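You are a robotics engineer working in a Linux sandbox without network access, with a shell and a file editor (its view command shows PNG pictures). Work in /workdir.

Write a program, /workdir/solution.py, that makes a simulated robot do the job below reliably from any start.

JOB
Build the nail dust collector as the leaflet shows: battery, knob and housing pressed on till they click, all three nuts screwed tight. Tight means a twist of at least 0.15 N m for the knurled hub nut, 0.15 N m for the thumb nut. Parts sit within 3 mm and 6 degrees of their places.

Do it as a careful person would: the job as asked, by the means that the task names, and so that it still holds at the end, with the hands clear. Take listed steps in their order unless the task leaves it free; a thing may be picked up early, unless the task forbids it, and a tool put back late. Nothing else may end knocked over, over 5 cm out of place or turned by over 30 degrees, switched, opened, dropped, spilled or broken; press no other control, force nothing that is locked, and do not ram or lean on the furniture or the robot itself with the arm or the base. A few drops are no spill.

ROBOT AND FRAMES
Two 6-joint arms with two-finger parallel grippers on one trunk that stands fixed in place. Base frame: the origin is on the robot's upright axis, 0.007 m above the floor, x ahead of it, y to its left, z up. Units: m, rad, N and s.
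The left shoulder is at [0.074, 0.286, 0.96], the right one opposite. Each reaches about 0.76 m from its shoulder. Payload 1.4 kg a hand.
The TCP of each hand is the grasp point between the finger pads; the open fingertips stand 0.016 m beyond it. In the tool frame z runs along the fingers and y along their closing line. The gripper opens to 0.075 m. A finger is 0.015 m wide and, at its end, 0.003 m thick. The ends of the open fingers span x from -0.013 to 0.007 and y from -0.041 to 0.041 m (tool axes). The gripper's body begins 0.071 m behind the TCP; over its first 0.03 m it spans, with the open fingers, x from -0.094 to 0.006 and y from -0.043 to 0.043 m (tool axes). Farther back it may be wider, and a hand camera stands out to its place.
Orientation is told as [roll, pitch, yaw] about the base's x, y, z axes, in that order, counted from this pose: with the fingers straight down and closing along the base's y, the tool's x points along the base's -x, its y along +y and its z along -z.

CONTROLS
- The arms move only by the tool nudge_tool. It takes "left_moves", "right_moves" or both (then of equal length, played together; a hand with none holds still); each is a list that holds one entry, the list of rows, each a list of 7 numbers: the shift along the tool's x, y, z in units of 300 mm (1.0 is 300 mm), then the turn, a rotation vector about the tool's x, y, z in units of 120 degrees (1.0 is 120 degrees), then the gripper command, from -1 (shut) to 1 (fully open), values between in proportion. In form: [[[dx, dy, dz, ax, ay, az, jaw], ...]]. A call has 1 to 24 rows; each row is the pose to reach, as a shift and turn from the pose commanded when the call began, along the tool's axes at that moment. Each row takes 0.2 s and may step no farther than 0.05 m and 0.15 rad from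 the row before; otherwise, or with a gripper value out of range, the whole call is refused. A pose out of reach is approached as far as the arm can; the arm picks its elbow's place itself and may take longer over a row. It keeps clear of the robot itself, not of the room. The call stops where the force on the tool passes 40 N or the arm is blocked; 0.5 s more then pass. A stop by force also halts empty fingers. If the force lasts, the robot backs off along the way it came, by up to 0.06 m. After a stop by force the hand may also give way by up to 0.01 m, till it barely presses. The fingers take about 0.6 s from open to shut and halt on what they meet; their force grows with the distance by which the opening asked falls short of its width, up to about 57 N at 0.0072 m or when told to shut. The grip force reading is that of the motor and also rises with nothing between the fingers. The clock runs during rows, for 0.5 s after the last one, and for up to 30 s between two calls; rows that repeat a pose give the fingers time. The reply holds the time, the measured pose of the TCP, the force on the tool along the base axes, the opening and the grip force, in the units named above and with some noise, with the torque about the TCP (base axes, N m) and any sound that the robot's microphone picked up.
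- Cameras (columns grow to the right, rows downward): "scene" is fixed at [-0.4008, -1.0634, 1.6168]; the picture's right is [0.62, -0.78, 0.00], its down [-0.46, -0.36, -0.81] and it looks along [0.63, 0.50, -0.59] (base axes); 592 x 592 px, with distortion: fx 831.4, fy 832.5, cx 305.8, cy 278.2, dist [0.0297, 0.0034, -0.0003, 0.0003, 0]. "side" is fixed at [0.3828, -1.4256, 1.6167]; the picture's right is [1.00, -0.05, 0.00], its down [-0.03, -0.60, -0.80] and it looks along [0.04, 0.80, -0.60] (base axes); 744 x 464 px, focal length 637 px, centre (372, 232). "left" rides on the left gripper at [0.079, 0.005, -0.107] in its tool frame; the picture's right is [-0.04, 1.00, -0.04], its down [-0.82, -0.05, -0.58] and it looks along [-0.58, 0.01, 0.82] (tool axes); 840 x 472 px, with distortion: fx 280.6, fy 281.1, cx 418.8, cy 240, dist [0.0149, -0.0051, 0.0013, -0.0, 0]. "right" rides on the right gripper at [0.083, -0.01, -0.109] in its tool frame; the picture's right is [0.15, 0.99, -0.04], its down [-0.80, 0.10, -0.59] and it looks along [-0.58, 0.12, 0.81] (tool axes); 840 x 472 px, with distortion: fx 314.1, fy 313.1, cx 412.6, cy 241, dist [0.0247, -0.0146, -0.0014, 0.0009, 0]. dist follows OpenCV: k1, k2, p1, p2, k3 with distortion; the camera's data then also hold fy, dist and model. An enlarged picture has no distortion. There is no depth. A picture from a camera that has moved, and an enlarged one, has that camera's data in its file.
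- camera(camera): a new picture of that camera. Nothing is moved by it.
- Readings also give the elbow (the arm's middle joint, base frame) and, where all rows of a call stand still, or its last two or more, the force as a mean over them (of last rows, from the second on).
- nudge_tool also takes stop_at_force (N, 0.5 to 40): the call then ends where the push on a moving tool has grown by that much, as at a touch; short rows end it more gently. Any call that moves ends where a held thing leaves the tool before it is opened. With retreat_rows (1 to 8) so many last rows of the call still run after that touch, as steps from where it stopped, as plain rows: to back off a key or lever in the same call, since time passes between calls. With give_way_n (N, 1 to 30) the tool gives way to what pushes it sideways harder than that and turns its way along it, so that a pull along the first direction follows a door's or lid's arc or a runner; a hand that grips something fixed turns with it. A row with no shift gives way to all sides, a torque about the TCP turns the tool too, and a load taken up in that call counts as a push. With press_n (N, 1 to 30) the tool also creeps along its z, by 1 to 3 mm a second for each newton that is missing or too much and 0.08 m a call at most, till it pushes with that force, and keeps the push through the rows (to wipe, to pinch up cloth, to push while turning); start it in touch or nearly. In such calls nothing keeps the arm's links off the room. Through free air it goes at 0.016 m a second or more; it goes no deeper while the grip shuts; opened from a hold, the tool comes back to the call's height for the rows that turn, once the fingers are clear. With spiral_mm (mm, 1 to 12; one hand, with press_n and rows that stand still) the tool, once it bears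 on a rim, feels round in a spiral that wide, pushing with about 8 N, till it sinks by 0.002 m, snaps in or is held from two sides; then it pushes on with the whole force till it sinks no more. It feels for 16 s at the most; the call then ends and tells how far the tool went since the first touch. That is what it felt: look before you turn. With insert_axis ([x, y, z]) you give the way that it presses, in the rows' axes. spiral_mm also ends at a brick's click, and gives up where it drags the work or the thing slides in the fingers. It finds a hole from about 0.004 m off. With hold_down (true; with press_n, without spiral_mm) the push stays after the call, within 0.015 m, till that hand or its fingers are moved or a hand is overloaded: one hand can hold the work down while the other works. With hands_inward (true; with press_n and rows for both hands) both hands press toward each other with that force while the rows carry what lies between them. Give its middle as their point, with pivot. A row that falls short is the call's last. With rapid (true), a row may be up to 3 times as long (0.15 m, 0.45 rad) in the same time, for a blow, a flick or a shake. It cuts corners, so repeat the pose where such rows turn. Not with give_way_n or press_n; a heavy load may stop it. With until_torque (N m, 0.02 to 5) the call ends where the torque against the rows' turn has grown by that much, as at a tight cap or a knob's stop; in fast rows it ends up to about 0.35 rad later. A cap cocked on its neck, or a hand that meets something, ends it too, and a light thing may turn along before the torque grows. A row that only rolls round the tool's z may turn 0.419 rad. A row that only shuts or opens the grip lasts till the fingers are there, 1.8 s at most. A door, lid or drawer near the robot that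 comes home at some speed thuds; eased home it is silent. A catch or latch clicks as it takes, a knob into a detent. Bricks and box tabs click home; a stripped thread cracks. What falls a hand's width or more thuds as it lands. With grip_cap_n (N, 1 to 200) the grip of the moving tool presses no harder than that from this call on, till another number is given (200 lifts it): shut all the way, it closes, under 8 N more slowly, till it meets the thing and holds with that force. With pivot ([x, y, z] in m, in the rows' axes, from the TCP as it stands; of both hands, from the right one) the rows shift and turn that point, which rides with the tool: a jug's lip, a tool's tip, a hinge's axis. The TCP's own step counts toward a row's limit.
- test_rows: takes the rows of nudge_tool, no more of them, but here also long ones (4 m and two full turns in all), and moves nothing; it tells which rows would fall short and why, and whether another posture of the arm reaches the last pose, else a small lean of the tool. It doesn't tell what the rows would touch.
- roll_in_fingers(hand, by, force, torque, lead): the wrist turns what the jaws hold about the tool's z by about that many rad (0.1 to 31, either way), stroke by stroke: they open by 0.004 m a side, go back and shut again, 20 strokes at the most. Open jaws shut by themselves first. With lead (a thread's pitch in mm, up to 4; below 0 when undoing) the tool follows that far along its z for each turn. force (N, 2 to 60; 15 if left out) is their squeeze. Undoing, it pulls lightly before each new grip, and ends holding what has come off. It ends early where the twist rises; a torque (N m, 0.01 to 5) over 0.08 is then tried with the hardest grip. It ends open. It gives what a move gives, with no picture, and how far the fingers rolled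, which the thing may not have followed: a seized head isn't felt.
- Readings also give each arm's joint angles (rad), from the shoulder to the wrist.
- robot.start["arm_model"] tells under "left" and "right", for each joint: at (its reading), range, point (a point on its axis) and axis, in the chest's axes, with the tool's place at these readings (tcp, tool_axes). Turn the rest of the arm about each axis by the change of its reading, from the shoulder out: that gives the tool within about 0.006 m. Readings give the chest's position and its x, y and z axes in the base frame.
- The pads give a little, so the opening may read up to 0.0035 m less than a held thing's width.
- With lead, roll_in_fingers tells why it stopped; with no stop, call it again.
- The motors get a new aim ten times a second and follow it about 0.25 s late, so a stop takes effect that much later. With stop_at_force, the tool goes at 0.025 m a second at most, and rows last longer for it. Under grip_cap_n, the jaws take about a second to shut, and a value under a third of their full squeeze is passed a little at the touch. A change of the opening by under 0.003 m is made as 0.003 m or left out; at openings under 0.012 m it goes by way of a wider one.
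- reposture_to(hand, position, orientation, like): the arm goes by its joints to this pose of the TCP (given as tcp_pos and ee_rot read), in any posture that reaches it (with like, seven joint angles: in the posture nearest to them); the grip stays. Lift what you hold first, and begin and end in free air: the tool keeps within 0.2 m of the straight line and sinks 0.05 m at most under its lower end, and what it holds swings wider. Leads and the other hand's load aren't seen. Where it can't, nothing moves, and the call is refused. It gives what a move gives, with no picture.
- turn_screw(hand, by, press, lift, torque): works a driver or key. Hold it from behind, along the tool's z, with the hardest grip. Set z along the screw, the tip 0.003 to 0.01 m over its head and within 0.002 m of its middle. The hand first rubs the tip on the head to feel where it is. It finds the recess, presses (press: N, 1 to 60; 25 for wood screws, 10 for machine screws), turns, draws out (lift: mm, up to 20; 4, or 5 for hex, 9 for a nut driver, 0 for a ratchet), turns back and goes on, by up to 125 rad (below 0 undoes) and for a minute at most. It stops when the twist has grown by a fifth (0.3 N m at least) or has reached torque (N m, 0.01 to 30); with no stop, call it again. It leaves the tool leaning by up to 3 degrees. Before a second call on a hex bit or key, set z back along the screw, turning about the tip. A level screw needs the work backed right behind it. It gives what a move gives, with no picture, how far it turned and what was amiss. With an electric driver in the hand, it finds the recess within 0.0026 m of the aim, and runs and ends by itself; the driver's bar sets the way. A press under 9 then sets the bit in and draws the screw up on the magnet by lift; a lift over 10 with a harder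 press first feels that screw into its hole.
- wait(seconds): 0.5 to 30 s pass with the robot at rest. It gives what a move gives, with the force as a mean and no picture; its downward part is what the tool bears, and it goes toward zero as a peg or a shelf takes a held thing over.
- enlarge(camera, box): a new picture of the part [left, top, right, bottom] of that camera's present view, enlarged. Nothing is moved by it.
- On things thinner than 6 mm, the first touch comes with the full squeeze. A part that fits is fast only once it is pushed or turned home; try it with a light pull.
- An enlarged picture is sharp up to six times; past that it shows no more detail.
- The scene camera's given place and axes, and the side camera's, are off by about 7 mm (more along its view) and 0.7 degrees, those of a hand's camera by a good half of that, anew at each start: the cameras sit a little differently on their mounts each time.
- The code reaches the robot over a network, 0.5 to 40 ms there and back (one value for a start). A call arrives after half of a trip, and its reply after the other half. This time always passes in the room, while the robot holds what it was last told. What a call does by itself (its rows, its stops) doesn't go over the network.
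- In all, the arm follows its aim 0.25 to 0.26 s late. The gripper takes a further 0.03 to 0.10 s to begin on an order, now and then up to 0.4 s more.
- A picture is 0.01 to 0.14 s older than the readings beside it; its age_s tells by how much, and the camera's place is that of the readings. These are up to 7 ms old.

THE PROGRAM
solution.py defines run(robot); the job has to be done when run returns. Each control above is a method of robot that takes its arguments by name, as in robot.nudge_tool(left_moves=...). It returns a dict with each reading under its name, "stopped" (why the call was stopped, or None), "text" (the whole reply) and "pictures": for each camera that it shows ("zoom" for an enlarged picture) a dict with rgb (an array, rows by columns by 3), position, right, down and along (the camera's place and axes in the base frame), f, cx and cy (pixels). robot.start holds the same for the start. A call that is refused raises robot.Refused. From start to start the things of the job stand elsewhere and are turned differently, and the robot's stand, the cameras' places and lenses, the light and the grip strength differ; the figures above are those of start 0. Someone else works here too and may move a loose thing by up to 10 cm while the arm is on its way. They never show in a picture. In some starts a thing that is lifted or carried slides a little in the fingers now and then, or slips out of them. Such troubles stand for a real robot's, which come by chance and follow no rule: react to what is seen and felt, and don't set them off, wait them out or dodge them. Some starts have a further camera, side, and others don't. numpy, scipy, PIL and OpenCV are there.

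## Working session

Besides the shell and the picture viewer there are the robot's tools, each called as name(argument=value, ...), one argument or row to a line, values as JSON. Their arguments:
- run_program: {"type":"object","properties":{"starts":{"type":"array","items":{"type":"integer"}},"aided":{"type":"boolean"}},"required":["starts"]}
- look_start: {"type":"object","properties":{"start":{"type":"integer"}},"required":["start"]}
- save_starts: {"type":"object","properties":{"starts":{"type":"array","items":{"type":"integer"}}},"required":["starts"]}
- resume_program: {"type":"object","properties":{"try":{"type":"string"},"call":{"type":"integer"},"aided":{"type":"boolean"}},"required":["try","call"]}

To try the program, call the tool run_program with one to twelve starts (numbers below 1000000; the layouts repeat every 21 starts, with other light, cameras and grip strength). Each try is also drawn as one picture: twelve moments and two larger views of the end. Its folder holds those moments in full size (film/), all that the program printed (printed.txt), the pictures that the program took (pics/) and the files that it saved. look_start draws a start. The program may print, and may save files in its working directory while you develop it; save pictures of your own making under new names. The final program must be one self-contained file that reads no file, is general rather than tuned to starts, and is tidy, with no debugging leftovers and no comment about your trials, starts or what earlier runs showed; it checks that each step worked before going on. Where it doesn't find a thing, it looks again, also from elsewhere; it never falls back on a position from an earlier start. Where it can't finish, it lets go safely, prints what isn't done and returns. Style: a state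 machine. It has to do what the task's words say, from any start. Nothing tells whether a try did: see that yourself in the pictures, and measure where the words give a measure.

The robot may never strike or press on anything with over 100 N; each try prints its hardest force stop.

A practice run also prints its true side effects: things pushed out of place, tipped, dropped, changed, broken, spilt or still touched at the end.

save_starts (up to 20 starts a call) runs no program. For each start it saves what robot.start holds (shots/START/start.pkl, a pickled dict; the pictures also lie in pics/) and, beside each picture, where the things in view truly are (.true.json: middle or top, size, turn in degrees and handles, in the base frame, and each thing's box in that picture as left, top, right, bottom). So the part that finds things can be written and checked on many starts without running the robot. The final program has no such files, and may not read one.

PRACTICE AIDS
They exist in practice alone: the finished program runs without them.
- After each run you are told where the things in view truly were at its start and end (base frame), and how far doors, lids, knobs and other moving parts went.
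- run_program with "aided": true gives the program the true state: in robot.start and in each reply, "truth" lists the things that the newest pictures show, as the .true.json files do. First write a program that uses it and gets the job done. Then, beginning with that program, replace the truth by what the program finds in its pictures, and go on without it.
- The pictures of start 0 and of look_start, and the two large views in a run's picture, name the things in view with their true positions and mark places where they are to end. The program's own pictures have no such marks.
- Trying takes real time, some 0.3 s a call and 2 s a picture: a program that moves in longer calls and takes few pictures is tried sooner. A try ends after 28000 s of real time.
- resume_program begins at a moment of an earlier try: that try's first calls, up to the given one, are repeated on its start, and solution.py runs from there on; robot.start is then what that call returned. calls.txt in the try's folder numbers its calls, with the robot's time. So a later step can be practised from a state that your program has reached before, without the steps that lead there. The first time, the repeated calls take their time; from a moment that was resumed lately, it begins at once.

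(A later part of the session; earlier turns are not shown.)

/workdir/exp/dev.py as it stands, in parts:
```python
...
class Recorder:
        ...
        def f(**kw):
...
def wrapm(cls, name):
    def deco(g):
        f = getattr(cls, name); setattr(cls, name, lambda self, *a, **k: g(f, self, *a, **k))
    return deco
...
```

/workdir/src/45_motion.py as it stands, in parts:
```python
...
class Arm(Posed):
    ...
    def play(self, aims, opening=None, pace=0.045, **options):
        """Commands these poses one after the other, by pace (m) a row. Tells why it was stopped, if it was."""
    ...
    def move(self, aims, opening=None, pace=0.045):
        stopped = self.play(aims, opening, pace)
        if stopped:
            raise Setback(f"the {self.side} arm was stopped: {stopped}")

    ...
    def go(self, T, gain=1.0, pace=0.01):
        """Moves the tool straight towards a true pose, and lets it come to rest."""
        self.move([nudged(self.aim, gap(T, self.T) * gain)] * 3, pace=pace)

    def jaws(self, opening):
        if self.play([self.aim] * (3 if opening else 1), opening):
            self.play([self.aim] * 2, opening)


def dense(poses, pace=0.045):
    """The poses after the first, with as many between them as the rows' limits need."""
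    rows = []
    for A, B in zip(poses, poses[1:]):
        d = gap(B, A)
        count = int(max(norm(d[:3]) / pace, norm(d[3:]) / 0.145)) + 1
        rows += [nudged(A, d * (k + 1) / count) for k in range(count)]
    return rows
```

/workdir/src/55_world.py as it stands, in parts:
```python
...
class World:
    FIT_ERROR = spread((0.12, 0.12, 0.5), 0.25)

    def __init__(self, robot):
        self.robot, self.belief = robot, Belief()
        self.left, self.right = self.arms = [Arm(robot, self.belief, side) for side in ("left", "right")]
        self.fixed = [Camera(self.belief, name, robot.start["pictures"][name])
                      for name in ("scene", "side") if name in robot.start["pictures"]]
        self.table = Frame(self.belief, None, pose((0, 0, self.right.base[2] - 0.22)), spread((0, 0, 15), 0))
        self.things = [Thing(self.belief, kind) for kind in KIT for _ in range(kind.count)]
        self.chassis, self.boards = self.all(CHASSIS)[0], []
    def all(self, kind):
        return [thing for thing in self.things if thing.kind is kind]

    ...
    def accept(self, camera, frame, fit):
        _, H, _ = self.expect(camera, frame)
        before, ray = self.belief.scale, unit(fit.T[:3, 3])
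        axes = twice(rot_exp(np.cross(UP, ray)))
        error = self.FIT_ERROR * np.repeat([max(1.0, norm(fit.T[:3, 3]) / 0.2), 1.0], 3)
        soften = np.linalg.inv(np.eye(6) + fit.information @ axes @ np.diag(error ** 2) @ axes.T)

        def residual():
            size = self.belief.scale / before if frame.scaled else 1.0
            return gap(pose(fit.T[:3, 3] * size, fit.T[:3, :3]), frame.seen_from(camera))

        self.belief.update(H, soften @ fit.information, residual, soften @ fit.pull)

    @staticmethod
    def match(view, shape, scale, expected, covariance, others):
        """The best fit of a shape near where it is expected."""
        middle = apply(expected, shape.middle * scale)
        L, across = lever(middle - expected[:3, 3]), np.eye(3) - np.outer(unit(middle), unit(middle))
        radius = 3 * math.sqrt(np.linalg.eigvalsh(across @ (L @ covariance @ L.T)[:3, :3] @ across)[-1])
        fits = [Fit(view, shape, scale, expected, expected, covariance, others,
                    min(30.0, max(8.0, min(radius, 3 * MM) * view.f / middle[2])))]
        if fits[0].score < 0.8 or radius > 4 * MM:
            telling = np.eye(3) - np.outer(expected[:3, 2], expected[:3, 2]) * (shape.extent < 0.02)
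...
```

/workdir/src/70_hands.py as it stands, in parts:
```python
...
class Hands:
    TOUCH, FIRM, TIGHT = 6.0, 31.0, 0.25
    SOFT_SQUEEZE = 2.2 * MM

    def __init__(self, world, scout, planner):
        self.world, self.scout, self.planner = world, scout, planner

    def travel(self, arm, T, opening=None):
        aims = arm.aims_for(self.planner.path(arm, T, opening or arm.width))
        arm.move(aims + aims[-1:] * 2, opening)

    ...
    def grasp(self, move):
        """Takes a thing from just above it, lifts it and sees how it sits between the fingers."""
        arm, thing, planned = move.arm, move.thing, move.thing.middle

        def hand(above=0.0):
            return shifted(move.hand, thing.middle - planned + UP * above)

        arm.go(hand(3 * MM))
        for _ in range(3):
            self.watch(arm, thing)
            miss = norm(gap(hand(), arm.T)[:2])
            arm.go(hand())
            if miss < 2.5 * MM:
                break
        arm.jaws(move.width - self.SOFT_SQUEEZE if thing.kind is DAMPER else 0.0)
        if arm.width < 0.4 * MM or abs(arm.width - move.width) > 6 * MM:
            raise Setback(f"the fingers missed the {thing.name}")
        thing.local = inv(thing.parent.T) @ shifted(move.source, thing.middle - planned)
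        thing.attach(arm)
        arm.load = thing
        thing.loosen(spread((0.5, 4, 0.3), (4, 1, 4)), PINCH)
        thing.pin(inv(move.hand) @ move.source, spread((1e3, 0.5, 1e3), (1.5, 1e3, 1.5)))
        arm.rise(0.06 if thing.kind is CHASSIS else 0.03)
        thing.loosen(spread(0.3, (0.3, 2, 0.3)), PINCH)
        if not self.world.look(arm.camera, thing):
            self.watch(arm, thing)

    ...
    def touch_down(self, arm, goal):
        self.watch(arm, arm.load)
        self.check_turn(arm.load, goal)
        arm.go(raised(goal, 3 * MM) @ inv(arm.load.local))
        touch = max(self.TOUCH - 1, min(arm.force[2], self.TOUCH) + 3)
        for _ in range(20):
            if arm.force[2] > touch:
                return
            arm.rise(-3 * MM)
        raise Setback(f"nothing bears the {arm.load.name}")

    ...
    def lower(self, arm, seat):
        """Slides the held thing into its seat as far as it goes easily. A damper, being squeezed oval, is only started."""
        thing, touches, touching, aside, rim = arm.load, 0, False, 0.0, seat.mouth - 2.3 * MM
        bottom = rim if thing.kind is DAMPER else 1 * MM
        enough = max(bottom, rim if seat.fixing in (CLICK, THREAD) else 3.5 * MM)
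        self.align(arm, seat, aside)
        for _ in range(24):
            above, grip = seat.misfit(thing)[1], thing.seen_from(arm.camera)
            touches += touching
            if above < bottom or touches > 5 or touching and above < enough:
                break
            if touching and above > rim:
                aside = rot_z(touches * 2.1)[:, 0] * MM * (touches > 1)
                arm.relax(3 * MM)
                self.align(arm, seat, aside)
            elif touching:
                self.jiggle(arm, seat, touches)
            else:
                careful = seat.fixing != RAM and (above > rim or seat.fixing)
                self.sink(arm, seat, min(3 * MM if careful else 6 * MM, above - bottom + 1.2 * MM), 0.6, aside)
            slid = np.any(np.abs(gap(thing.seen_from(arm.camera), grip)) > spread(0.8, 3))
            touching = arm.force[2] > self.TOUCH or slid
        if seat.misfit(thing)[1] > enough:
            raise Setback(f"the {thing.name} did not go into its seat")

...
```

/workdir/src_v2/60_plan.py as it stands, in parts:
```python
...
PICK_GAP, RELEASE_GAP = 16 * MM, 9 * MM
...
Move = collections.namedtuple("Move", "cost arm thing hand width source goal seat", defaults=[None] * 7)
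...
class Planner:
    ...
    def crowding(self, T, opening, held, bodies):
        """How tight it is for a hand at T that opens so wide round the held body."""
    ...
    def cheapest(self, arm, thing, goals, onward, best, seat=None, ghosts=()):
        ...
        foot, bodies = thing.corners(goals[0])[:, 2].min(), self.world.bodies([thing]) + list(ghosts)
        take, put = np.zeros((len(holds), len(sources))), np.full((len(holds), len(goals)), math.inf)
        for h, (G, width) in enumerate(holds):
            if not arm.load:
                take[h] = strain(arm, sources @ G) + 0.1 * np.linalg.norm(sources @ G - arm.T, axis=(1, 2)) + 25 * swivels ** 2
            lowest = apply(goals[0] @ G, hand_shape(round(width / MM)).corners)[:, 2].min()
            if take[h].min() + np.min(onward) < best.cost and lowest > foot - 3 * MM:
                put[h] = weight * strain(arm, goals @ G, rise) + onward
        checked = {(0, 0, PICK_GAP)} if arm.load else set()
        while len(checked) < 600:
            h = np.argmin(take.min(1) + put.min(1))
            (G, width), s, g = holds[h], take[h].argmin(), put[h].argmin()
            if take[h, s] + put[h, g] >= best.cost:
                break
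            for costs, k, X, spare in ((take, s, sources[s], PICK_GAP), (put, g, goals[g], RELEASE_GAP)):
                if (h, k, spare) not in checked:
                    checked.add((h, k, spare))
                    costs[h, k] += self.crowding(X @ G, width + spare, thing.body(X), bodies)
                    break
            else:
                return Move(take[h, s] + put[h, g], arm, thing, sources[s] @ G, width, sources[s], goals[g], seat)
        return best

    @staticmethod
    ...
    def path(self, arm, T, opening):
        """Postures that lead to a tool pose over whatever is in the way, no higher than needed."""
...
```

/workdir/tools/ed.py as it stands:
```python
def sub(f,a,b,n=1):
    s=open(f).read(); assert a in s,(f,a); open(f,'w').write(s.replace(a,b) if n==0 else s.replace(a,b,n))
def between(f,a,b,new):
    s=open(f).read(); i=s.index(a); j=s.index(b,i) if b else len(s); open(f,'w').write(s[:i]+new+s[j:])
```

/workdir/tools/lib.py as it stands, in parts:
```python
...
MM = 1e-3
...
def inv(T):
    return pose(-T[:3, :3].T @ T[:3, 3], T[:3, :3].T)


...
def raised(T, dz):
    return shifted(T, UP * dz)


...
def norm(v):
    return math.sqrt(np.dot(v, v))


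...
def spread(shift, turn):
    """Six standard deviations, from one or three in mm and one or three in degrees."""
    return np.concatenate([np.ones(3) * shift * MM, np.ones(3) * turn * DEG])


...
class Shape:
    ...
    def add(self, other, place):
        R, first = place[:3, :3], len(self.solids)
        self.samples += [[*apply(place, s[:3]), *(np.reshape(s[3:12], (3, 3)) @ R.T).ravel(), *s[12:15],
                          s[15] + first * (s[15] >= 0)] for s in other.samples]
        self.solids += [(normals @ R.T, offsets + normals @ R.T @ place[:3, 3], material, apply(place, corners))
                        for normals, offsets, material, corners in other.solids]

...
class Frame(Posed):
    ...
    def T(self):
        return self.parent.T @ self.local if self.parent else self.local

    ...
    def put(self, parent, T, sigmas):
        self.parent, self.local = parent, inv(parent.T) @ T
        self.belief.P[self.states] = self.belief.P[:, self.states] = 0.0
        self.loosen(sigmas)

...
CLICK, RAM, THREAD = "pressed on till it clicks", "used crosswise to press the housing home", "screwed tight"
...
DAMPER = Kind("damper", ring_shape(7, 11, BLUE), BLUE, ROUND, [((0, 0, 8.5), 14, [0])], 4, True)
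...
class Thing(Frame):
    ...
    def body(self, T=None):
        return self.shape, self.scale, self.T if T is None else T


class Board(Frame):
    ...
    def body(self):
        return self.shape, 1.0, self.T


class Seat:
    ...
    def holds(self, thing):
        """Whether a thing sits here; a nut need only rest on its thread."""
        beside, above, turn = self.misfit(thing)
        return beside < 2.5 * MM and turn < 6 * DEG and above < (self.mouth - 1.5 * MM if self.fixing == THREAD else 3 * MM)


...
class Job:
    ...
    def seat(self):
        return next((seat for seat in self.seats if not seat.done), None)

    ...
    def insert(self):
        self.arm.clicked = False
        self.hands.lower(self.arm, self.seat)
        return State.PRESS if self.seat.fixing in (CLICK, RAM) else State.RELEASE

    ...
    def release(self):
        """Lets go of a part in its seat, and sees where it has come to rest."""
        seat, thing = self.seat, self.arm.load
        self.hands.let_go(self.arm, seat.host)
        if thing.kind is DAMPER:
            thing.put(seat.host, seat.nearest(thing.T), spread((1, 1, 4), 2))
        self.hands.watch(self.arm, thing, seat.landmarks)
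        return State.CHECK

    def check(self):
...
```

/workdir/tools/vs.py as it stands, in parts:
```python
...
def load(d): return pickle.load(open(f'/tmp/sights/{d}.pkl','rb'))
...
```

View /tmp/m.png

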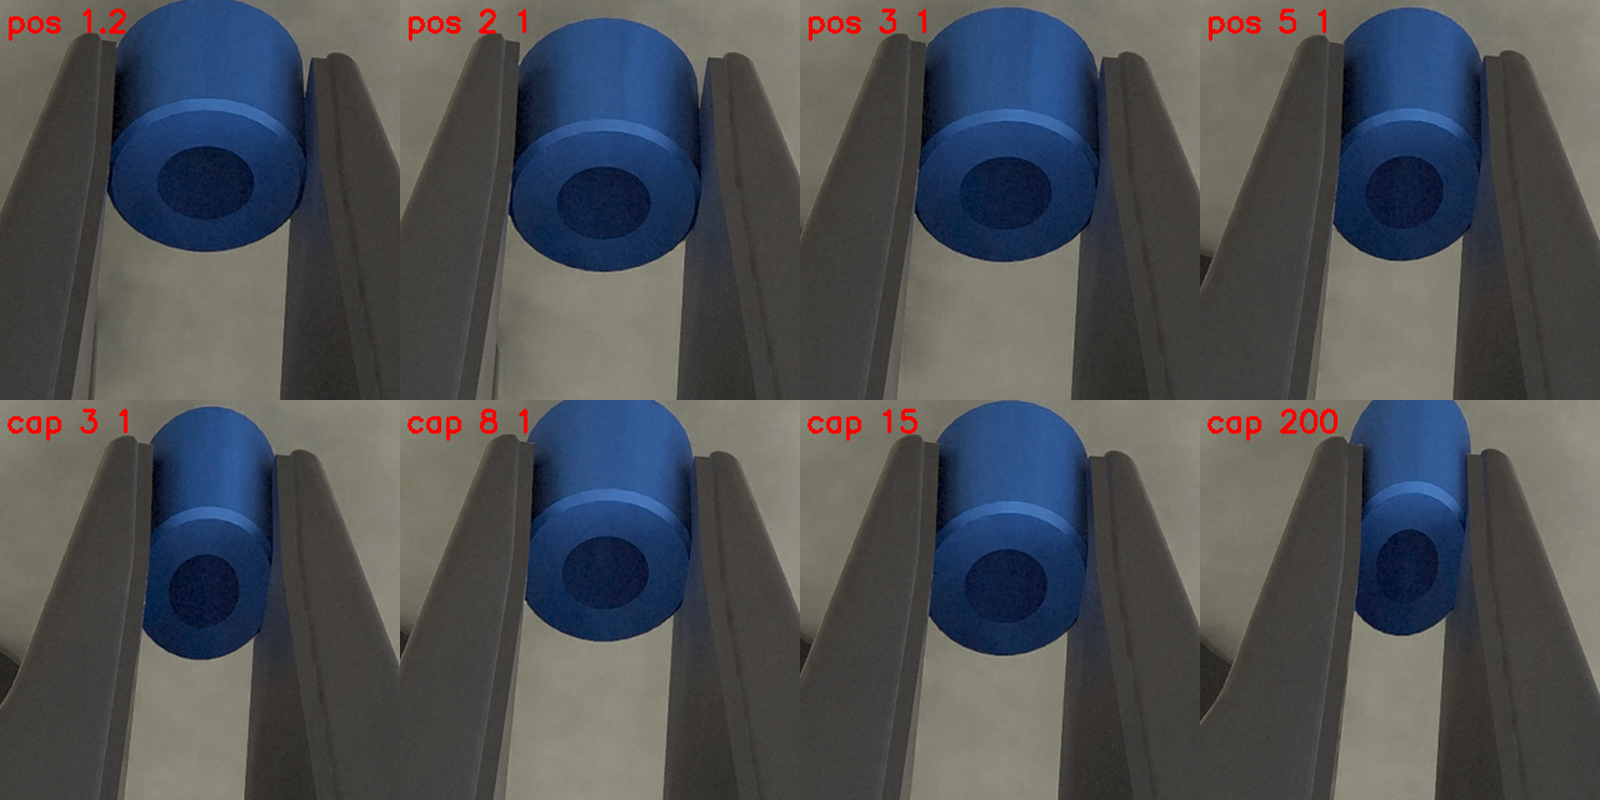

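```bash
cd /workdir && python - <<'E'
import sys; sys.path.insert(0,'tools')
from ed import *
between('src/60_plan.py','''        checked = {(0, 0, PICK_GAP)}''','''    @staticmethod
    def care''','''        checked = {(0, 0, PICK_GAP)} if arm.load else set()
        for gain in np.linspace(0, 1.5, 500):
            h = np.argmin(take.min(1) + put.min(1))
            (G, width), s, g = holds[h], take[h].argmin(), put[h].argmin()
            if take[h, s] + put[h, g] + gain >= best.cost:
                break
            for costs, k, X, spare in ((take, s, sources[s], PICK_GAP), (put, g, goals[g], RELEASE_GAP)):
                if (h, k, spare) not in checked and take[h, s] < math.inf:
                    checked.add((h, k, spare))
                    costs[h, k] += self.crowding(X @ G, width + spare, thing.body(X), bodies)
            if take[h, s] + put[h, g] < best.cost:
                best = Move(take[h, s] + put[h, g], arm, thing, sources[s] @ G, width, sources[s], goals[g], seat)
        return best

''')
sub('src/55_world.py','''        error = self.FIT_ERROR * np.repeat([max(1.0, norm(fit.T[:3, 3]) / 0.2), 1.0], 3)
''','''        squashed = any(arm.load is frame and frame.kind is DAMPER for arm in self.arms)
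        error = (self.SQUASHED_FIT_ERROR if squashed else self.FIT_ERROR) * np.repeat([max(1.0, norm(fit.T[:3, 3]) / 0.2), 1.0], 3)
''')
sub('src/55_world.py','''    FIT_ERROR = spread((0.12, 0.12, 0.5), 0.25)
''','''    FIT_ERROR, SQUASHED_FIT_ERROR = spread((0.12, 0.12, 0.5), 0.25), spread((0.15, 0.15, 15), 2)
''')
sub('src/70_hands.py','''        arm.jaws(move.width - self.SOFT_SQUEEZE if thing.kind is DAMPER else 0.0)
''','''        if thing.kind is DAMPER:
            arm.set_gap(move.width - self.SOFT_SQUEEZE)
        else:
            arm.jaws(0.0)
''')
sub('src/70_hands.py','SOFT_SQUEEZE = 2.2 * MM','SOFT_SQUEEZE = 2.0 * MM')
sub('src/45_motion.py','''            self.play([self.aim] * 2, opening)
''','''            self.play([self.aim] * 2, opening)

    def set_gap(self, opening):
        """Closes the fingers to just this opening. They may overshoot, and then need time or a new run-up."""
        for attempt in range(4):
            if attempt:
                self.jaws(opening + (6 + attempt) * MM)
            settled = any(not self.play([self.aim] * 12, opening) for _ in range(4))
            if settled and -0.3 * MM < self.width - opening < 0.9 * MM:
                return
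''')
sub('src/70_hands.py','''        touch = max(self.TOUCH - 1''','''        if arm.load.kind is DAMPER:
            return arm.go(raised(goal, -2.5 * MM) @ inv(arm.load.local))
        touch = max(self.TOUCH - 1''')
sub('src/70_hands.py','''        thing, touches, touching, aside, rim = arm.load, 0, False, 0.0, seat.mouth - 2.3 * MM
        bottom = rim if thing.kind is DAMPER else 1 * MM
        enough = max(bottom, rim if seat.fixing in (CLICK, THREAD) else 3.5 * MM)
''','''        thing, touches, touching, aside, soft = arm.load, 0, False, 0.0, seat.kind is DAMPER
        rim, bottom = (seat.mouth - 3.5 * MM, seat.mouth - 7 * MM) if soft else (seat.mouth - 2.3 * MM, 1 * MM)
        enough = rim if soft or seat.fixing in (CLICK, THREAD) else 3.5 * MM
''')
E
cat >> exp/dev.py <<'E'
SKIP, UPTO = 0, 15
@wrapm(Job, 'survey')
def _(f, self):
    r = f(self)
    for s in self.seats[:SKIP]: s.done = True
    return r
@wrapm(Job, 'choose')
def _(f, self):
    if UPTO < 15 and all(s.done for s in self.seats[:UPTO]): raise Quit
    return f(self)
E
./dr
```

```text
      9 CHOOSE: no damper is in sight and in reach
      1 Not done: damper put in place; motor put in place; impeller put in place; hub nut screwed tight; housing put in place; grille used crosswise to press the housing home; filter put in place; gri
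      1 0 moves 7 sim 216 cpu 5 r 0.505->0.505 hits 0  battR dampL
      1 1 moves 22 sim 608 cpu 12 r 0.552->0.451 hits 1 (32, -0.1) motoR knobR chasR battR dampL grilR grilR
      1 2 moves 18 sim 516 cpu 9 r 0.447->0.447 hits 0  battR housL grilR
      1 3 moves 20 sim 577 cpu 15 r 0.471->0.471 hits 15 (131, -0.7) battR housL dampL dampL grilR
      1 4 moves 18 sim 520 cpu 9 r 0.426->0.426 hits 0  battR dampL grilR
      1 5 moves 17 sim 533 cpu 9 r 0.497->0.497 hits 0  battR grilR
      1 6 moves 18 sim 525 cpu 9 r 0.503->0.503 hits 0  battR dampL grilR
      1 7 moves 20 sim 550 cpu 9 r 0.518->0.446 hits 16 (126, -1.0) battR nutR chasR dampL grilR
      1 8 moves 18 sim 528 cpu 10 r 0.398->0.398 hits 0  battR motoL grilR
      1 9 moves 21 sim 625 cpu 9 r 0.526->0.447 hits 1 (35, -0.4) battR nutL chasR dampL dampL grilR
      9 CHOOSE: no knob is in sight and in reach
      1 Not done: knob pressed on till it clicks; battery pressed on till it clicks; damper put in place; damper put in place; damper put in place; damper put in place; motor put in place; impeller pu
      1 10 moves 2 sim 84 cpu 5 r 0.540->0.439 hits 0  motoR chasR
      1 11 moves 21 sim 605 cpu 11 r 0.556->0.445 hits 0  motoL knobR chasR battR grilR grilL
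      1 12 moves 19 sim 549 cpu 8 r 0.448->0.448 hits 0  battR dampL dampL grilR
      1 13 moves 18 sim 521 cpu 8 r 0.450->0.450 hits 0  battR housL grilR
      9 CHOOSE: no damper is in sight and in reach
      1 Not done: damper put in place; motor put in place; impeller put in place; hub nut screwed tight; housing put in place; grille used crosswise to press the housing home; filter put in place; gri
      1 14 moves 10 sim 279 cpu 10 r 0.528->0.428 hits 0  motoR battR knobR chasR dampL
      1 15 moves 17 sim 512 cpu 8 r 0.539->0.539 hits 0  battR grilR
      1 16 moves 18 sim 517 cpu 9 r 0.436->0.436 hits 0  battR dampL grilR
      1 17 moves 21 sim 601 cpu 13 r 0.488->0.488 hits 0  battR battR dampL dampL dampL grilR
      1 18 moves 20 sim 575 cpu 10 r 0.589->0.479 hits 1 (17, -0.1) knobR dampR chasR battR grilR
      1 19 moves 19 sim 542 cpu 10 r 0.457->0.457 hits 0  battR dampL grilR grilR
      1 20 moves 19 sim 553 cpu 9 r 0.484->0.484 hits 0  battR dampL housL grilR
```

```bash
cd /workdir && echo "SKIP, UPTO = (9, 15) if START > 1000 else (2, 8)" > exp/part.py && ./b exp/dev.py exp/part.py
```

```text
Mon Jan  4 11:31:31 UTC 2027
```

run_program(
  starts=[128,130,132,139,1013,1016],
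  aided=true,
)

```text
start 128: the program ran to its end; ended at 285 s after 316 calls; force stops 0; side effects: none; picture: runs/019_start128/film.png
truly, at the start (base frame, m): collector chassis middle [0.498, -0.21, 0.764], turned -99.0 degrees; fan damper middle [0.379, -0.095, 0.749], turned 70.0 degrees; fan damper middle [0.344, -0.218, 0.749], turned 175.0 degrees; fan damper middle [0.356, 0.141, 0.749], turned 153.0 degrees; fan damper middle [0.346, -0.034, 0.756], turned 99.0 degrees; fan motor middle [0.42, 0.026, 0.774], turned -180.0 degrees; impeller middle [0.584, -0.043, 0.76], turned 90.0 degrees; pleated filter middle [0.484, -0.396, 0.764], turned 74.0 degrees; top grille middle [0.469, -0.62, 0.76], turned -144.0 degrees; battery pack middle [0.238, -0.509, 0.764], turned 169.0 degrees; speed knob middle [0.312, -0.255, 0.751], turned 59.0 degrees; knurled hub nut middle [0.291, -0.417, 0.757], turned -159.0 degrees; fan housing middle [0.588, 0.146, 0.794], turned -100.0 degrees; thumb nut middle [0.385, -0.235, 0.749], turned 51.0 degrees; thumb nut middle [0.312, -0.655, 0.749], turned -85.0 degrees; fan board middle [0.52, 0.069, 0.747], turned -101.0 degrees
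truly, at the end (base frame, m): collector chassis middle [0.498, -0.21, 0.764], turned -99.0 degrees; fan damper middle [0.471, -0.14, 0.76], turned 76.0 degrees; fan damper middle [0.546, -0.152, 0.76], turned 177.0 degrees; fan damper middle [0.534, -0.227, 0.76], turned 118.0 degrees; fan damper middle [0.459, -0.215, 0.76], turned 89.0 degrees; fan motor middle [0.502, -0.183, 0.787], turned 171.0 degrees; impeller middle [0.502, -0.183, 0.791], turned 81.0 degrees; pleated filter middle [0.484, -0.396, 0.764], turned 74.0 degrees; top grille middle [0.469, -0.62, 0.76], turned -144.0 degrees; battery pack middle [0.238, -0.509, 0.764], turned 169.0 degrees; speed knob middle [0.312, -0.255, 0.751], turned 59.0 degrees; knurled hub nut middle [0.291, -0.417, 0.757], turned -159.0 degrees; fan housing middle [0.588, 0.146, 0.794], turned -100.0 degrees; thumb nut middle [0.387, -0.184, 0.749], turned 48.0 degrees; thumb nut middle [0.312, -0.655, 0.749], turned -85.0 degrees; fan board middle [0.52, 0.069, 0.747], turned -101.0 degrees
INSERT: the impeller did not go into its seat
INSERT: the impeller did not go into its seat
quit

start 130: the program ran to its end; ended at 230 s after 258 calls; force stops 0; side effects: none; picture: runs/019_start130/film.png
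truly, at the start (base frame, m): collector chassis middle [0.467, -0.175, 0.754], turned -81.0 degrees; fan damper middle [0.348, -0.048, 0.748], turned -39.0 degrees; fan damper middle [0.272, 0.083, 0.748], turned -9.0 degrees; fan damper middle [0.321, 0.247, 0.739], turned 123.0 degrees; fan damper middle [0.28, -0.001, 0.748], turned 99.0 degrees; fan motor middle [0.305, -0.166, 0.756], turned -120.0 degrees; impeller middle [0.502, 0.009, 0.751], turned 10.0 degrees; pleated filter middle [0.524, -0.373, 0.754], turned 6.0 degrees; top grille middle [0.567, -0.52, 0.751], turned -70.0 degrees; battery pack middle [0.439, -0.394, 0.758], turned -72.0 degrees; speed knob middle [0.294, -0.464, 0.741], turned -3.0 degrees; knurled hub nut middle [0.363, -0.294, 0.74], turned 122.0 degrees; fan housing middle [0.508, 0.148, 0.784], turned 25.0 degrees; thumb nut middle [0.397, -0.666, 0.74], turned 132.0 degrees; thumb nut middle [0.528, -0.653, 0.74], turned 153.0 degrees; fan board middle [0.408, 0.078, 0.738], turned -82.0 degrees
truly, at the end (base frame, m): collector chassis middle [0.467, -0.175, 0.754], turned -81.0 degrees; fan damper middle [0.42, -0.119, 0.75], turned -44.0 degrees; fan damper middle [0.432, -0.192, 0.75], turned -51.0 degrees; fan damper middle [0.506, -0.18, 0.75], turned 80.0 degrees; fan damper middle [0.494, -0.107, 0.75], turned 62.0 degrees; fan motor middle [0.463, -0.15, 0.777], turned -81.0 degrees; impeller middle [0.463, -0.15, 0.78], turned -4.0 degrees; pleated filter middle [0.524, -0.373, 0.754], turned 6.0 degrees; top grille middle [0.567, -0.52, 0.751], turned -70.0 degrees; battery pack middle [0.439, -0.394, 0.758], turned -72.0 degrees; speed knob middle [0.294, -0.464, 0.741], turned -3.0 degrees; knurled hub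 nut middle [0.363, -0.294, 0.74], turned 122.0 degrees; fan housing middle [0.508, 0.148, 0.784], turned 25.0 degrees; thumb nut middle [0.397, -0.666, 0.74], turned 132.0 degrees; thumb nut middle [0.528, -0.653, 0.74], turned 153.0 degrees; fan board middle [0.408, 0.078, 0.738], turned -82.0 degrees
INSERT: the right arm was stopped: stopped in row 4 (right hand): the held thing left the tool; the commanded pose is now the measured one
quit

start 132: the program ran to its end; ended at 247 s after 269 calls; force stops 0; side effects: none; picture: runs/019_start132/film.png
truly, at the start (base frame, m): collector chassis middle [0.532, -0.125, 0.77], turned -98.0 degrees; fan damper middle [0.38, 0.163, 0.755], turned 85.0 degrees; fan damper middle [0.384, -0.053, 0.755], turned -6.0 degrees; fan damper middle [0.374, 0.051, 0.755], turned -103.0 degrees; fan damper middle [0.521, 0.157, 0.762], turned 175.0 degrees; fan motor middle [0.525, 0.05, 0.779], turned -22.0 degrees; impeller middle [0.639, 0.056, 0.766], turned -129.0 degrees; pleated filter middle [0.59, -0.342, 0.769], turned 145.0 degrees; top grille middle [0.534, -0.486, 0.766], turned 111.0 degrees; battery pack middle [0.373, -0.342, 0.773], turned 171.0 degrees; speed knob middle [0.401, -0.121, 0.757], turned -21.0 degrees; knurled hub nut middle [0.405, -0.585, 0.755], turned 179.0 degrees; fan housing middle [0.684, 0.187, 0.799], turned -161.0 degrees; thumb nut middle [0.455, -0.37, 0.763], turned -72.0 degrees; thumb nut middle [0.428, -0.204, 0.756], turned -178.0 degrees; filter board middle [0.512, -0.393, 0.753], turned -94.0 degrees
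truly, at the end (base frame, m): collector chassis middle [0.532, -0.125, 0.77], turned -98.0 degrees; fan damper middle [0.567, -0.141, 0.766], turned 43.0 degrees; fan damper middle [0.504, -0.057, 0.766], turned 9.0 degrees; fan damper middle [0.578, -0.067, 0.766], turned -135.0 degrees; fan damper middle [0.494, -0.131, 0.766], turned 135.0 degrees; fan motor middle [0.536, -0.099, 0.793], turned -8.0 degrees; impeller middle [0.537, -0.099, 0.796], turned -144.0 degrees; pleated filter middle [0.59, -0.342, 0.769], turned 145.0 degrees; top grille middle [0.534, -0.486, 0.766], turned 111.0 degrees; battery pack middle [0.373, -0.342, 0.773], turned 171.0 degrees; speed knob middle [0.401, -0.121, 0.757], turned -21.0 degrees; knurled hub nut middle [0.405, -0.585, 0.755], turned 179.0 degrees; fan housing middle [0.684, 0.187, 0.799], turned -161.0 degrees; thumb nut middle [0.455, -0.37, 0.763], turned -72.0 degrees; thumb nut middle [0.428, -0.204, 0.756], turned -178.0 degrees; fan board middle [0.563, 0.141, 0.753], turned -98.0 degrees
quit

start 139: the program ran to its end; ended at 255 s after 284 calls; force stops 0; side effects: none; picture: runs/019_start139/film.png
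truly, at the start (base frame, m): collector chassis middle [0.508, -0.253, 0.755], turned -107.0 degrees; fan damper middle [0.368, 0.06, 0.738], turned 116.0 degrees; fan damper middle [0.342, -0.009, 0.738], turned -50.0 degrees; fan damper middle [0.35, -0.184, 0.738], turned 46.0 degrees; fan damper middle [0.35, -0.224, 0.738], turned 171.0 degrees; fan motor middle [0.491, -0.029, 0.765], turned -114.0 degrees; impeller middle [0.605, -0.054, 0.75], turned 140.0 degrees; pleated filter middle [0.465, -0.452, 0.754], turned 92.0 degrees; top grille middle [0.517, -0.614, 0.75], turned 58.0 degrees; battery pack middle [0.37, -0.449, 0.758], turned -41.0 degrees; speed knob middle [0.293, -0.494, 0.749], turned -56.0 degrees; knurled hub nut middle [0.259, -0.508, 0.739], turned -141.0 degrees; fan housing middle [0.6, 0.081, 0.787], turned 77.0 degrees; thumb nut middle [0.381, -0.251, 0.739], turned 160.0 degrees; thumb nut middle [0.313, -0.578, 0.748], turned 22.0 degrees; filter board middle [0.425, -0.535, 0.737], turned -89.0 degrees
truly, at the end (base frame, m): collector chassis middle [0.508, -0.253, 0.755], turned -107.0 degrees; fan damper middle [0.543, -0.276, 0.75], turned 64.0 degrees; fan damper middle [0.465, -0.253, 0.75], turned -70.0 degrees; fan damper middle [0.489, -0.174, 0.75], turned 53.0 degrees; fan damper middle [0.567, -0.197, 0.75], turned 160.0 degrees; fan motor middle [0.516, -0.224, 0.78], turned -107.0 degrees; impeller middle [0.516, -0.224, 0.784], turned 177.0 degrees; pleated filter middle [0.465, -0.452, 0.754], turned 92.0 degrees; top grille middle [0.517, -0.614, 0.75], turned 58.0 degrees; battery pack middle [0.37, -0.449, 0.758], turned -41.0 degrees; speed knob middle [0.293, -0.494, 0.749], turned -56.0 degrees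; knurled hub nut middle [0.259, -0.508, 0.739], turned -141.0 degrees; fan housing middle [0.6, 0.081, 0.787], turned 77.0 degrees; thumb nut middle [0.381, -0.251, 0.739], turned 160.0 degrees; thumb nut middle [0.313, -0.578, 0.748], turned 22.0 degrees; dust collector leaflet middle [0.768, -0.291, 0.865], turned -98.0 degrees
INSERT: the impeller did not go into its seat
quit

start 1013: the program ran to its end; ended at 722 s after 578 calls; force stops 0; side effects: none; picture: runs/019_start1013/film.png
truly, at the start (base frame, m): collector chassis middle [0.502, -0.073, 0.767], turned -97.0 degrees; fan damper middle [0.324, 0.218, 0.752], turned 134.0 degrees; fan damper middle [0.537, 0.378, 0.752], turned 109.0 degrees; fan damper middle [0.377, 0.271, 0.76], turned 11.0 degrees; fan damper middle [0.401, -0.021, 0.752], turned 4.0 degrees; fan motor middle [0.39, 0.077, 0.777], turned -138.0 degrees; impeller middle [0.594, 0.112, 0.764], turned -43.0 degrees; pleated filter middle [0.564, -0.301, 0.767], turned 149.0 degrees; top grille middle [0.557, -0.461, 0.764], turned 44.0 degrees; battery pack middle [0.347, -0.451, 0.771], turned -127.0 degrees; speed knob middle [0.338, -0.391, 0.763], turned -123.0 degrees; knurled hub nut middle [0.625, -0.071, 0.752], turned -79.0 degrees; fan housing middle [0.536, 0.255, 0.798], turned -172.0 degrees; thumb nut middle [0.282, -0.526, 0.753], turned 160.0 degrees; thumb nut middle [0.423, -0.55, 0.753], turned -107.0 degrees; filter board middle [0.467, -0.345, 0.751], turned -108.0 degrees
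truly, at the end (base frame, m): collector chassis middle [0.502, -0.073, 0.767], turned -98.0 degrees; fan damper middle [0.324, 0.218, 0.752], turned 134.0 degrees; fan damper middle [0.537, 0.378, 0.752], turned 109.0 degrees; fan damper middle [0.377, 0.271, 0.76], turned 11.0 degrees; fan damper middle [0.401, -0.021, 0.752], turned 4.0 degrees; fan motor middle [0.39, 0.077, 0.777], turned -138.0 degrees; impeller middle [0.594, 0.112, 0.764], turned -43.0 degrees; pleated filter middle [0.506, -0.047, 0.831], turned -98.0 degrees; top grille middle [0.506, -0.047, 0.837], turned 82.0 degrees; battery pack middle [0.347, -0.451, 0.771], turned -128.0 degrees; speed knob middle [0.338, -0.391, 0.763], turned -123.0 degrees; knurled hub nut middle [0.625, -0.071, 0.752], turned -79.0 degrees; fan housing middle [0.506, -0.046, 0.801], turned 82.0 degrees; thumb nut middle [0.439, -0.037, 0.839], turned 131.0 degrees; thumb nut middle [0.573, -0.055, 0.839], turned -142.0 degrees; filter board middle [0.467, -0.345, 0.751], turned -108.0 degrees
CHECK: the housing does not sit in its place
CHECK: the housing does not sit in its place
APPROACH: the thumb nut is not where it was expected
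The dust collector is built.

start 1016: the program ran to its end; ended at 634 s after 429 calls; force stops 0; side effects: none; picture: runs/019_start1016/film.png
truly, at the start (base frame, m): collector chassis middle [0.458, -0.297, 0.767], turned -100.0 degrees; fan damper middle [0.322, 0.093, 0.75], turned 139.0 degrees; fan damper middle [0.61, -0.04, 0.758], turned 45.0 degrees; fan damper middle [0.353, 0.03, 0.758], turned 175.0 degrees; fan damper middle [0.392, 0.068, 0.758], turned 107.0 degrees; fan motor middle [0.442, 0.207, 0.774], turned -111.0 degrees; impeller middle [0.5, -0.092, 0.762], turned -126.0 degrees; pleated filter middle [0.475, -0.52, 0.766], turned -17.0 degrees; top grille middle [0.455, -0.674, 0.762], turned 168.0 degrees; battery pack middle [0.274, -0.438, 0.77], turned 77.0 degrees; speed knob middle [0.344, -0.271, 0.753], turned 100.0 degrees; knurled hub nut middle [0.225, -0.571, 0.759], turned -25.0 degrees; fan housing middle [0.558, 0.064, 0.799], turned 77.0 degrees; thumb nut middle [0.339, -0.333, 0.751], turned -51.0 degrees; thumb nut middle [0.214, -0.644, 0.759], turned 88.0 degrees; filter board middle [0.366, -0.564, 0.749], turned -108.0 degrees
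truly, at the end (base frame, m): collector chassis middle [0.459, -0.296, 0.767], turned -100.0 degrees; fan damper middle [0.322, 0.093, 0.75], turned 139.0 degrees; fan damper middle [0.61, -0.04, 0.758], turned 45.0 degrees; fan damper middle [0.353, 0.03, 0.758], turned 175.0 degrees; fan damper middle [0.392, 0.068, 0.758], turned 107.0 degrees; fan motor middle [0.442, 0.207, 0.774], turned -111.0 degrees; impeller middle [0.5, -0.092, 0.762], turned -126.0 degrees; pleated filter middle [0.464, -0.268, 0.834], turned 80.0 degrees; top grille middle [0.464, -0.268, 0.841], turned -100.0 degrees; battery pack middle [0.274, -0.438, 0.77], turned 79.0 degrees; speed knob middle [0.344, -0.271, 0.753], turned 100.0 degrees; knurled hub nut middle [0.225, -0.571, 0.759], turned -25.0 degrees; fan housing middle [0.464, -0.268, 0.803], turned 80.0 degrees; thumb nut middle [0.393, -0.256, 0.843], turned -34.0 degrees; thumb nut middle [0.535, -0.28, 0.843], turned 46.0 degrees; filter board middle [0.366, -0.564, 0.749], turned -108.0 degrees
The dust collector is built.
```

```bash
cd /workdir && ./sm 019 12
```

```text
019_start128 L2 [316 p153 285s] END 8 15  0.951 cpu 36 real 638 damR damR damR damR motR impR ! impR ! impR~ impR
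   [237 p122 210s] insert the impeller did not go into its seat
   [272 p138 245s] insert the impeller did not go into its seat
019_start130 L4 [258 p134 230s] END 8 15  0.927 cpu 30 real 322 damR damR damR ! damL~ damR motR impR
   [134 p82 110s] insert the right arm was stopped: stopped in row 4 (right hand): the held thing left the tool; the commanded pose is now the me
019_start132 L6 [269 p130 246s] END 8 15  0.936 cpu 29 real 353 damR damL~ damR damR damR motR impL
019_start139 L13 [284 p141 255s] END 8 15  1.024 cpu 33 real 450 damR damR damR damR motR impR ! impR
   [255 p129 228s] insert the impeller did not go into its seat
019_start1013 L5 [578 p210 722s] END 15 15  0.957 cpu 60 real 1312 houL ! houR ! houR griR griR~ filR griR nutR ! nutR
   [78 p53 60s] check the housing does not sit in its place
   [112 p65 97s] check the housing does not sit in its place
   [390 p156 456s] approach the thumb nut is not where it was expected
019_start1016 L8 [429 p140 634s] END 15 15  1.016 cpu 43 real 1009 houR griR griR~ filR griR nutR nutR
```

```bash
cd /workdir && ./lg 019_128 205 316 ' fit|STATE (carry|rel|set)|SETB'; ./lg 019_139 225 284 ' fit|STATE (carry|rel|set)|SETB'
```

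```text
205 p106  STATE carry impeller impeller right cost 1.7 seat r 0.57 tilt 28 w 28 
207 p107  fit [0. 2.1 46.2 1.9 9.9 0.] lag [1.3 -1.3 1.2] F [2.1 2.2 -0.9] 
209 p108  fit [-0.3 0.5 30.9 0.2 -2.2 -0.] lag [1.6 -0.7 0.6] F [1. 0.7 -0.2] 
211 p109  fit [0.7 -0.3 28.6 -0. -1.7 -0.] lag [0.9 -0.3 0.1] F [-2.1 -0.7 0.4] 
213 p110  fit [0.3 -0.4 27.3 -0.3 -0.5 -0.] lag [0.7 -0.3 -1.5] F [-0.5 -0.3 0.5] 
215 p111  fit [0. -0.4 23.6 -1. 2.4 0.] lag [0.7 -0.1 -0.8] F [-0.7 0.6 1.1] 
217 p112  fit [0.4 -0.5 18. -1.4 1.6 0.] lag [0.4 -0.2 -1.3] F [-0.9 -0.8 1.] 
219 p113  fit [0.7 -0.4 16.8 -1.4 0.3 -0.] lag [0. -0.2 -4.9] F [-3.3 -0.4 10.2] 
221 p114  fit [0.5 -0.4 17. 1.5 -1.9 -0.] lag [-0.1 0.4 -2.1] F [0.3 0.9 5.4] 
223 p115  fit [0.7 -0.3 16.8 1.4 -6.1 -0.] lag [0.2 0.1 -7.] F [-2.7 0.4 14.] 
225 p116  fit [0.5 -0.4 17. 2. -2.6 0.] lag [-0.2 -0.5 -3.] F [2.5 0.9 3.8] 
227 p117  fit [0.7 -0.3 16.8 1.2 -8.7 -0.] lag [-0. -0.7 -7.2] F [-3.1 0. 15.9] 
229 p118  fit [0.6 -0.3 17. -4.6 -10.3 -0.1] lag [-0.5 0.2 -2.8] F [0.4 -0.3 7.2] 
231 p119  fit [0.6 -0.2 17. -5.1 -10.4 -0.1] lag [-0. -0.1 -1.5] F [-3.3 -0.6 4.1] 
233 p120  fit [0.8 -0.1 16.8 -4.9 -11.8 -0.1] lag [0.1 0.4 -6.1] F [-4.8 -1.2 13.2] 
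235 p121  fit [0.6 -0.1 17. -6.2 -13.2 -0.1] lag [-0.4 0.2 -2.8] F [-4. -1.5 4.7] 
237 p122  fit [0.8 -0.1 16.8 -5.7 -13.9 -0.1] lag [-0.6 0.8 -7.5] F [-4.1 -0.9 15.8] 
237 p122  SETBACK insert the impeller did not go into its seat 
240 p122  STATE carry impeller impeller right cost 1.7 seat r 0.45 tilt 29 w 28 
242 p123  fit [0.6 1.2 47.1 -3.7 -2. -0.] lag [-1. -0.6 -2.] F [-2.2 -0.8 0.5] 
244 p124  fit [0.1 -1.7 30.2 -6.1 -0.8 -0.] lag [-1.1 0.8 -2.] F [-0.2 0.2 0.3] 
246 p125  fit [-0.7 -0.3 29.6 1.4 0.6 0.] lag [-0.6 1.1 -1.6] F [0.3 0.9 0.9] 
248 p126  fit [-0. -0.5 26.2 0.7 2.4 0.] lag [-0.7 0.7 -1.3] F [-2.1 0.2 0.9] 
250 p127  fit [0.6 -0.4 23.1 1.7 0.8 0.] lag [-1.1 0.4 -1.2] F [0.3 -0.2 -0.6] 
252 p128  fit [-0.3 -0.7 17.1 -3.4 -1.7 -0.] lag [-0.5 -0.1 -1.3] F [-0.2 -0.1 0.7] 
254 p129  fit [0.9 -0.4 16.8 -1.9 -5.7 -0.] lag [-0.9 0.1 -5.4] F [-3.6 -1.8 11.2] 
256 p130  fit [0.4 -0.5 17.2 -16. 12.4 0.1] lag [-0.4 0.1 -2.6] F [-0.6 -0.5 5.4] 
258 p131  fit [0.9 -0.4 16.9 -10.4 -2.9 -0.] lag [-0.6 1. -7.1] F [-4. -0.7 15.3] 
260 p132  fit [0.7 -0.3 17. -5.8 3.8 0.] lag [-0.5 -0.2 -2.7] F [-0.7 -0.1 7.4] 
262 p133  fit [0.6 -0.4 17.2 -9.5 4.6 0.] lag [0. -0.4 -1.9] F [-2.7 0.4 5.3] 
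264 p134  fit [0.9 -0.3 16.8 -7.4 0.9 -0.] lag [-0.3 0.4 -6.3] F [-4.1 -1. 16.2] 
266 p135  fit [0.7 -0.3 17. -5. 3.5 0.] lag [-0.1 -0.6 -2.9] F [-3. 0.3 3.9] 
268 p136  fit [0.8 -0.3 16.9 -4.6 1. -0.] lag [-0.4 -0.1 -7.8] F [-4.6 -0.5 15.9] 
270 p137  fit [0.7 -0.3 17. -5.9 6.2 0.] lag [-0.7 0.5 -2.5] F [-4.1 -1.6 2.9] 
272 p138  fit [0.8 -0.2 16.9 -3.6 -6. -0.] lag [-0.3 0.2 -7.2] F [-3.2 -0.6 17.4] 
272 p138  SETBACK insert the impeller did not go into its seat 
275 p138  STATE carry impeller impeller right cost 4.3 [415. 0.] r 0.45 tilt 29 w 28 
276 p138  STATE set_down impeller 
296 p144  STATE carry impeller impeller right cost 0.2 seat r 0.47 tilt 7 w 28 
298 p145  fit [0.7 -0.3 48.5 2.7 -9.1 -0.] lag [-1.1 -0.4 -0.7] F [-2. -0.7 -0.6] 
300 p146  fit [0.4 -0.4 30.7 -0.2 3.4 0.] lag [-1.7 0. -1.1] F [-1. -0.2 -0.7] 
302 p147  fit [0.2 -0.1 27.8 -0.9 4.6 0.] lag [-1.9 -0.3 -1.2] F [0.1 0.1 0.4] 
304 p148  fit [-0.5 -0.3 22.2 0.7 -3.3 -0.] lag [-1.4 0.3 1.] F [2.2 0.9 -0.1] 
306 p149  fit [0.2 0.4 18.6 0.8 -3.7 -0.] lag [-1.6 -0.3 -1.2] F [-2. -0.8 -1.1] 
308 p150  fit [0.1 0.6 12.7 1.7 -5.5 -0.] lag [-1.2 -0.7 -1.1] F [-0.1 -0.5 0.] 
310 p151  fit [0.1 0.6 6.8 0.4 5.6 0.] lag [-2. -0. -1.] F [0.6 -0.4 0.5] 
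312 p152  fit [-0.2 0.4 0.4 0.4 4.2 0.] lag [-1.6 -0.3 -0.6] F [-1. -0.2 1.3] 
312 p152  STATE release impeller 
316 p153  fit [-0.5 0.3 0.3 -2.7 -6.8 -0.] lag [-0.9 -0.6 1.6] F [-0.1 -0.6 -1.3] 
225 p114  fit [1.8 1.6 29.7 11. -7.5 -0.] lag [-1.7 0. -4.9] F [1.8 0.7 8.2] 
227 p115  fit [0.1 1.2 30.2 10.3 -0.3 -0.] lag [0.6 1.1 1.2] F [1.1 -0.3 -0.5] 
229 p116  fit [0.3 1.3 31.7 10.1 -0.6 -0.] lag [0.5 0.7 1.1] F [0.4 -0.3 -1.2] 
231 p117  fit [0.4 -0.7 31.9 -2.3 0.7 0.] lag [0.7 0.2 1.1] F [0.9 -0.4 -0.9] 
233 p118  fit [-0.3 -0.3 30.6 -1.8 0.6 0.] lag [1.6 0.1 -0.5] F [0.5 0.9 0.6] 
235 p119  fit [0.9 -0.1 28.8 -1.3 -2.1 0.] lag [1. -0. -1.4] F [-1.4 0. 0.2] 
237 p120  fit [0.6 -0.2 26.2 -0.6 -0.5 0.] lag [0.6 0.5 -1.8] F [0. 0.1 -0.4] 
239 p121  fit [0.3 0.1 19.9 -1.3 -2. 0.] lag [0.7 -0.1 -1.2] F [-0.2 0.1 1.] 
241 p122  fit [0.3 0.3 18.5 -0.8 -3.7 0.] lag [0.9 -0.4 -4.8] F [-0.3 -1.3 11.1] 
243 p123  fit [0.3 0.1 18.7 -1.5 -1.7 0.] lag [-0.5 -0.1 -2.1] F [-1.2 -0.7 5.8] 
245 p124  fit [0.5 0.2 18.5 0.6 -5.6 -0.] lag [0. -0.3 -6.6] F [-0.8 -1.9 16.1] 
247 p125  fit [0.3 0. 18.8 -4.4 -3.2 0.] lag [-0.3 -0. -3.] F [0.9 -0.9 7.7] 
249 p126  fit [0.3 0.1 18.7 -9.5 -8.7 0.1] lag [-0.1 -0.1 -1.8] F [-2.2 0.3 1.6] 
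251 p127  fit [0.5 0.2 18.5 -1.4 1.4 0.] lag [-0. -0.3 -6.3] F [-4. -2.3 11.6] 
253 p128  fit [0.3 0. 18.7 -4.8 -4.4 0.] lag [-0.2 1. -3.1] F [-1.7 0.1 1.5] 
255 p129  fit [0.5 0.2 18.6 0.1 -3.2 0.] lag [0.1 -0. -7.1] F [-3.1 -2.1 16.9] 
255 p129  SETBACK insert the impeller did not go into its seat 
258 p129  STATE carry impeller impeller right cost 3.4 seat r 0.46 tilt 27 w 30 
260 p130  fit [0.5 1.8 49.4 3.4 1.2 -0.] lag [-1.3 -0.7 -2.7] F [-2.2 0. 0.7] 
262 p131  fit [-1.6 -0. 32.1 2.7 5.8 -0.] lag [-0. 0.9 -2.2] F [-1. 0.7 0.5] 
264 p132  fit [1.1 -0.4 32.4 -1.8 -0.4 0.] lag [-1.3 0.3 -2.7] F [-3.1 0.3 -0.1] 
266 p133  fit [1.4 -0.3 29.2 -2.3 0.4 0.] lag [-1.9 0. -2.4] F [0.3 0. 1.2] 
268 p134  fit [-0.2 -0.4 26. -2.5 2. 0.] lag [-1.4 0.2 -2.3] F [0.7 -0.7 -0.4] 
270 p135  fit [-0.4 -0.9 20.6 -1.7 -0.7 0.] lag [-0.9 0.4 -2.6] F [-0.3 -1.1 0.6] 
272 p136  fit [-0.4 -0.9 18.5 6.6 -2.1 -0.] lag [-0.3 0.4 -5.7] F [0.5 -1.3 8.1] 
274 p137  fit [-0.6 -0.5 15.7 6.7 5.7 -0.] lag [-0.8 0.5 -0.1] F [4.1 0.5 -0.8] 
276 p138  fit [0.6 -0.2 13.2 6.5 1.5 -0.] lag [-0.9 0.1 -3.] F [0.1 0.2 1.2] 
278 p139  fit [0.5 -0.3 5.9 2.2 -3.8 -0.] lag [-0.9 -0.3 -1.6] F [-0.2 0.4 1.] 
280 p140  fit [0.1 -0.5 0.5 2.9 -5. -0.] lag [-0.9 0.3 -2.2] F [1. 0.9 0.3] 
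280 p140  STATE release impeller 
284 p141  fit [-0. -0.8 0.3 2.9 -2.5 -0.] lag [-0.5 0. 1.4] F [0.3 -0.1 -0.4] 
```

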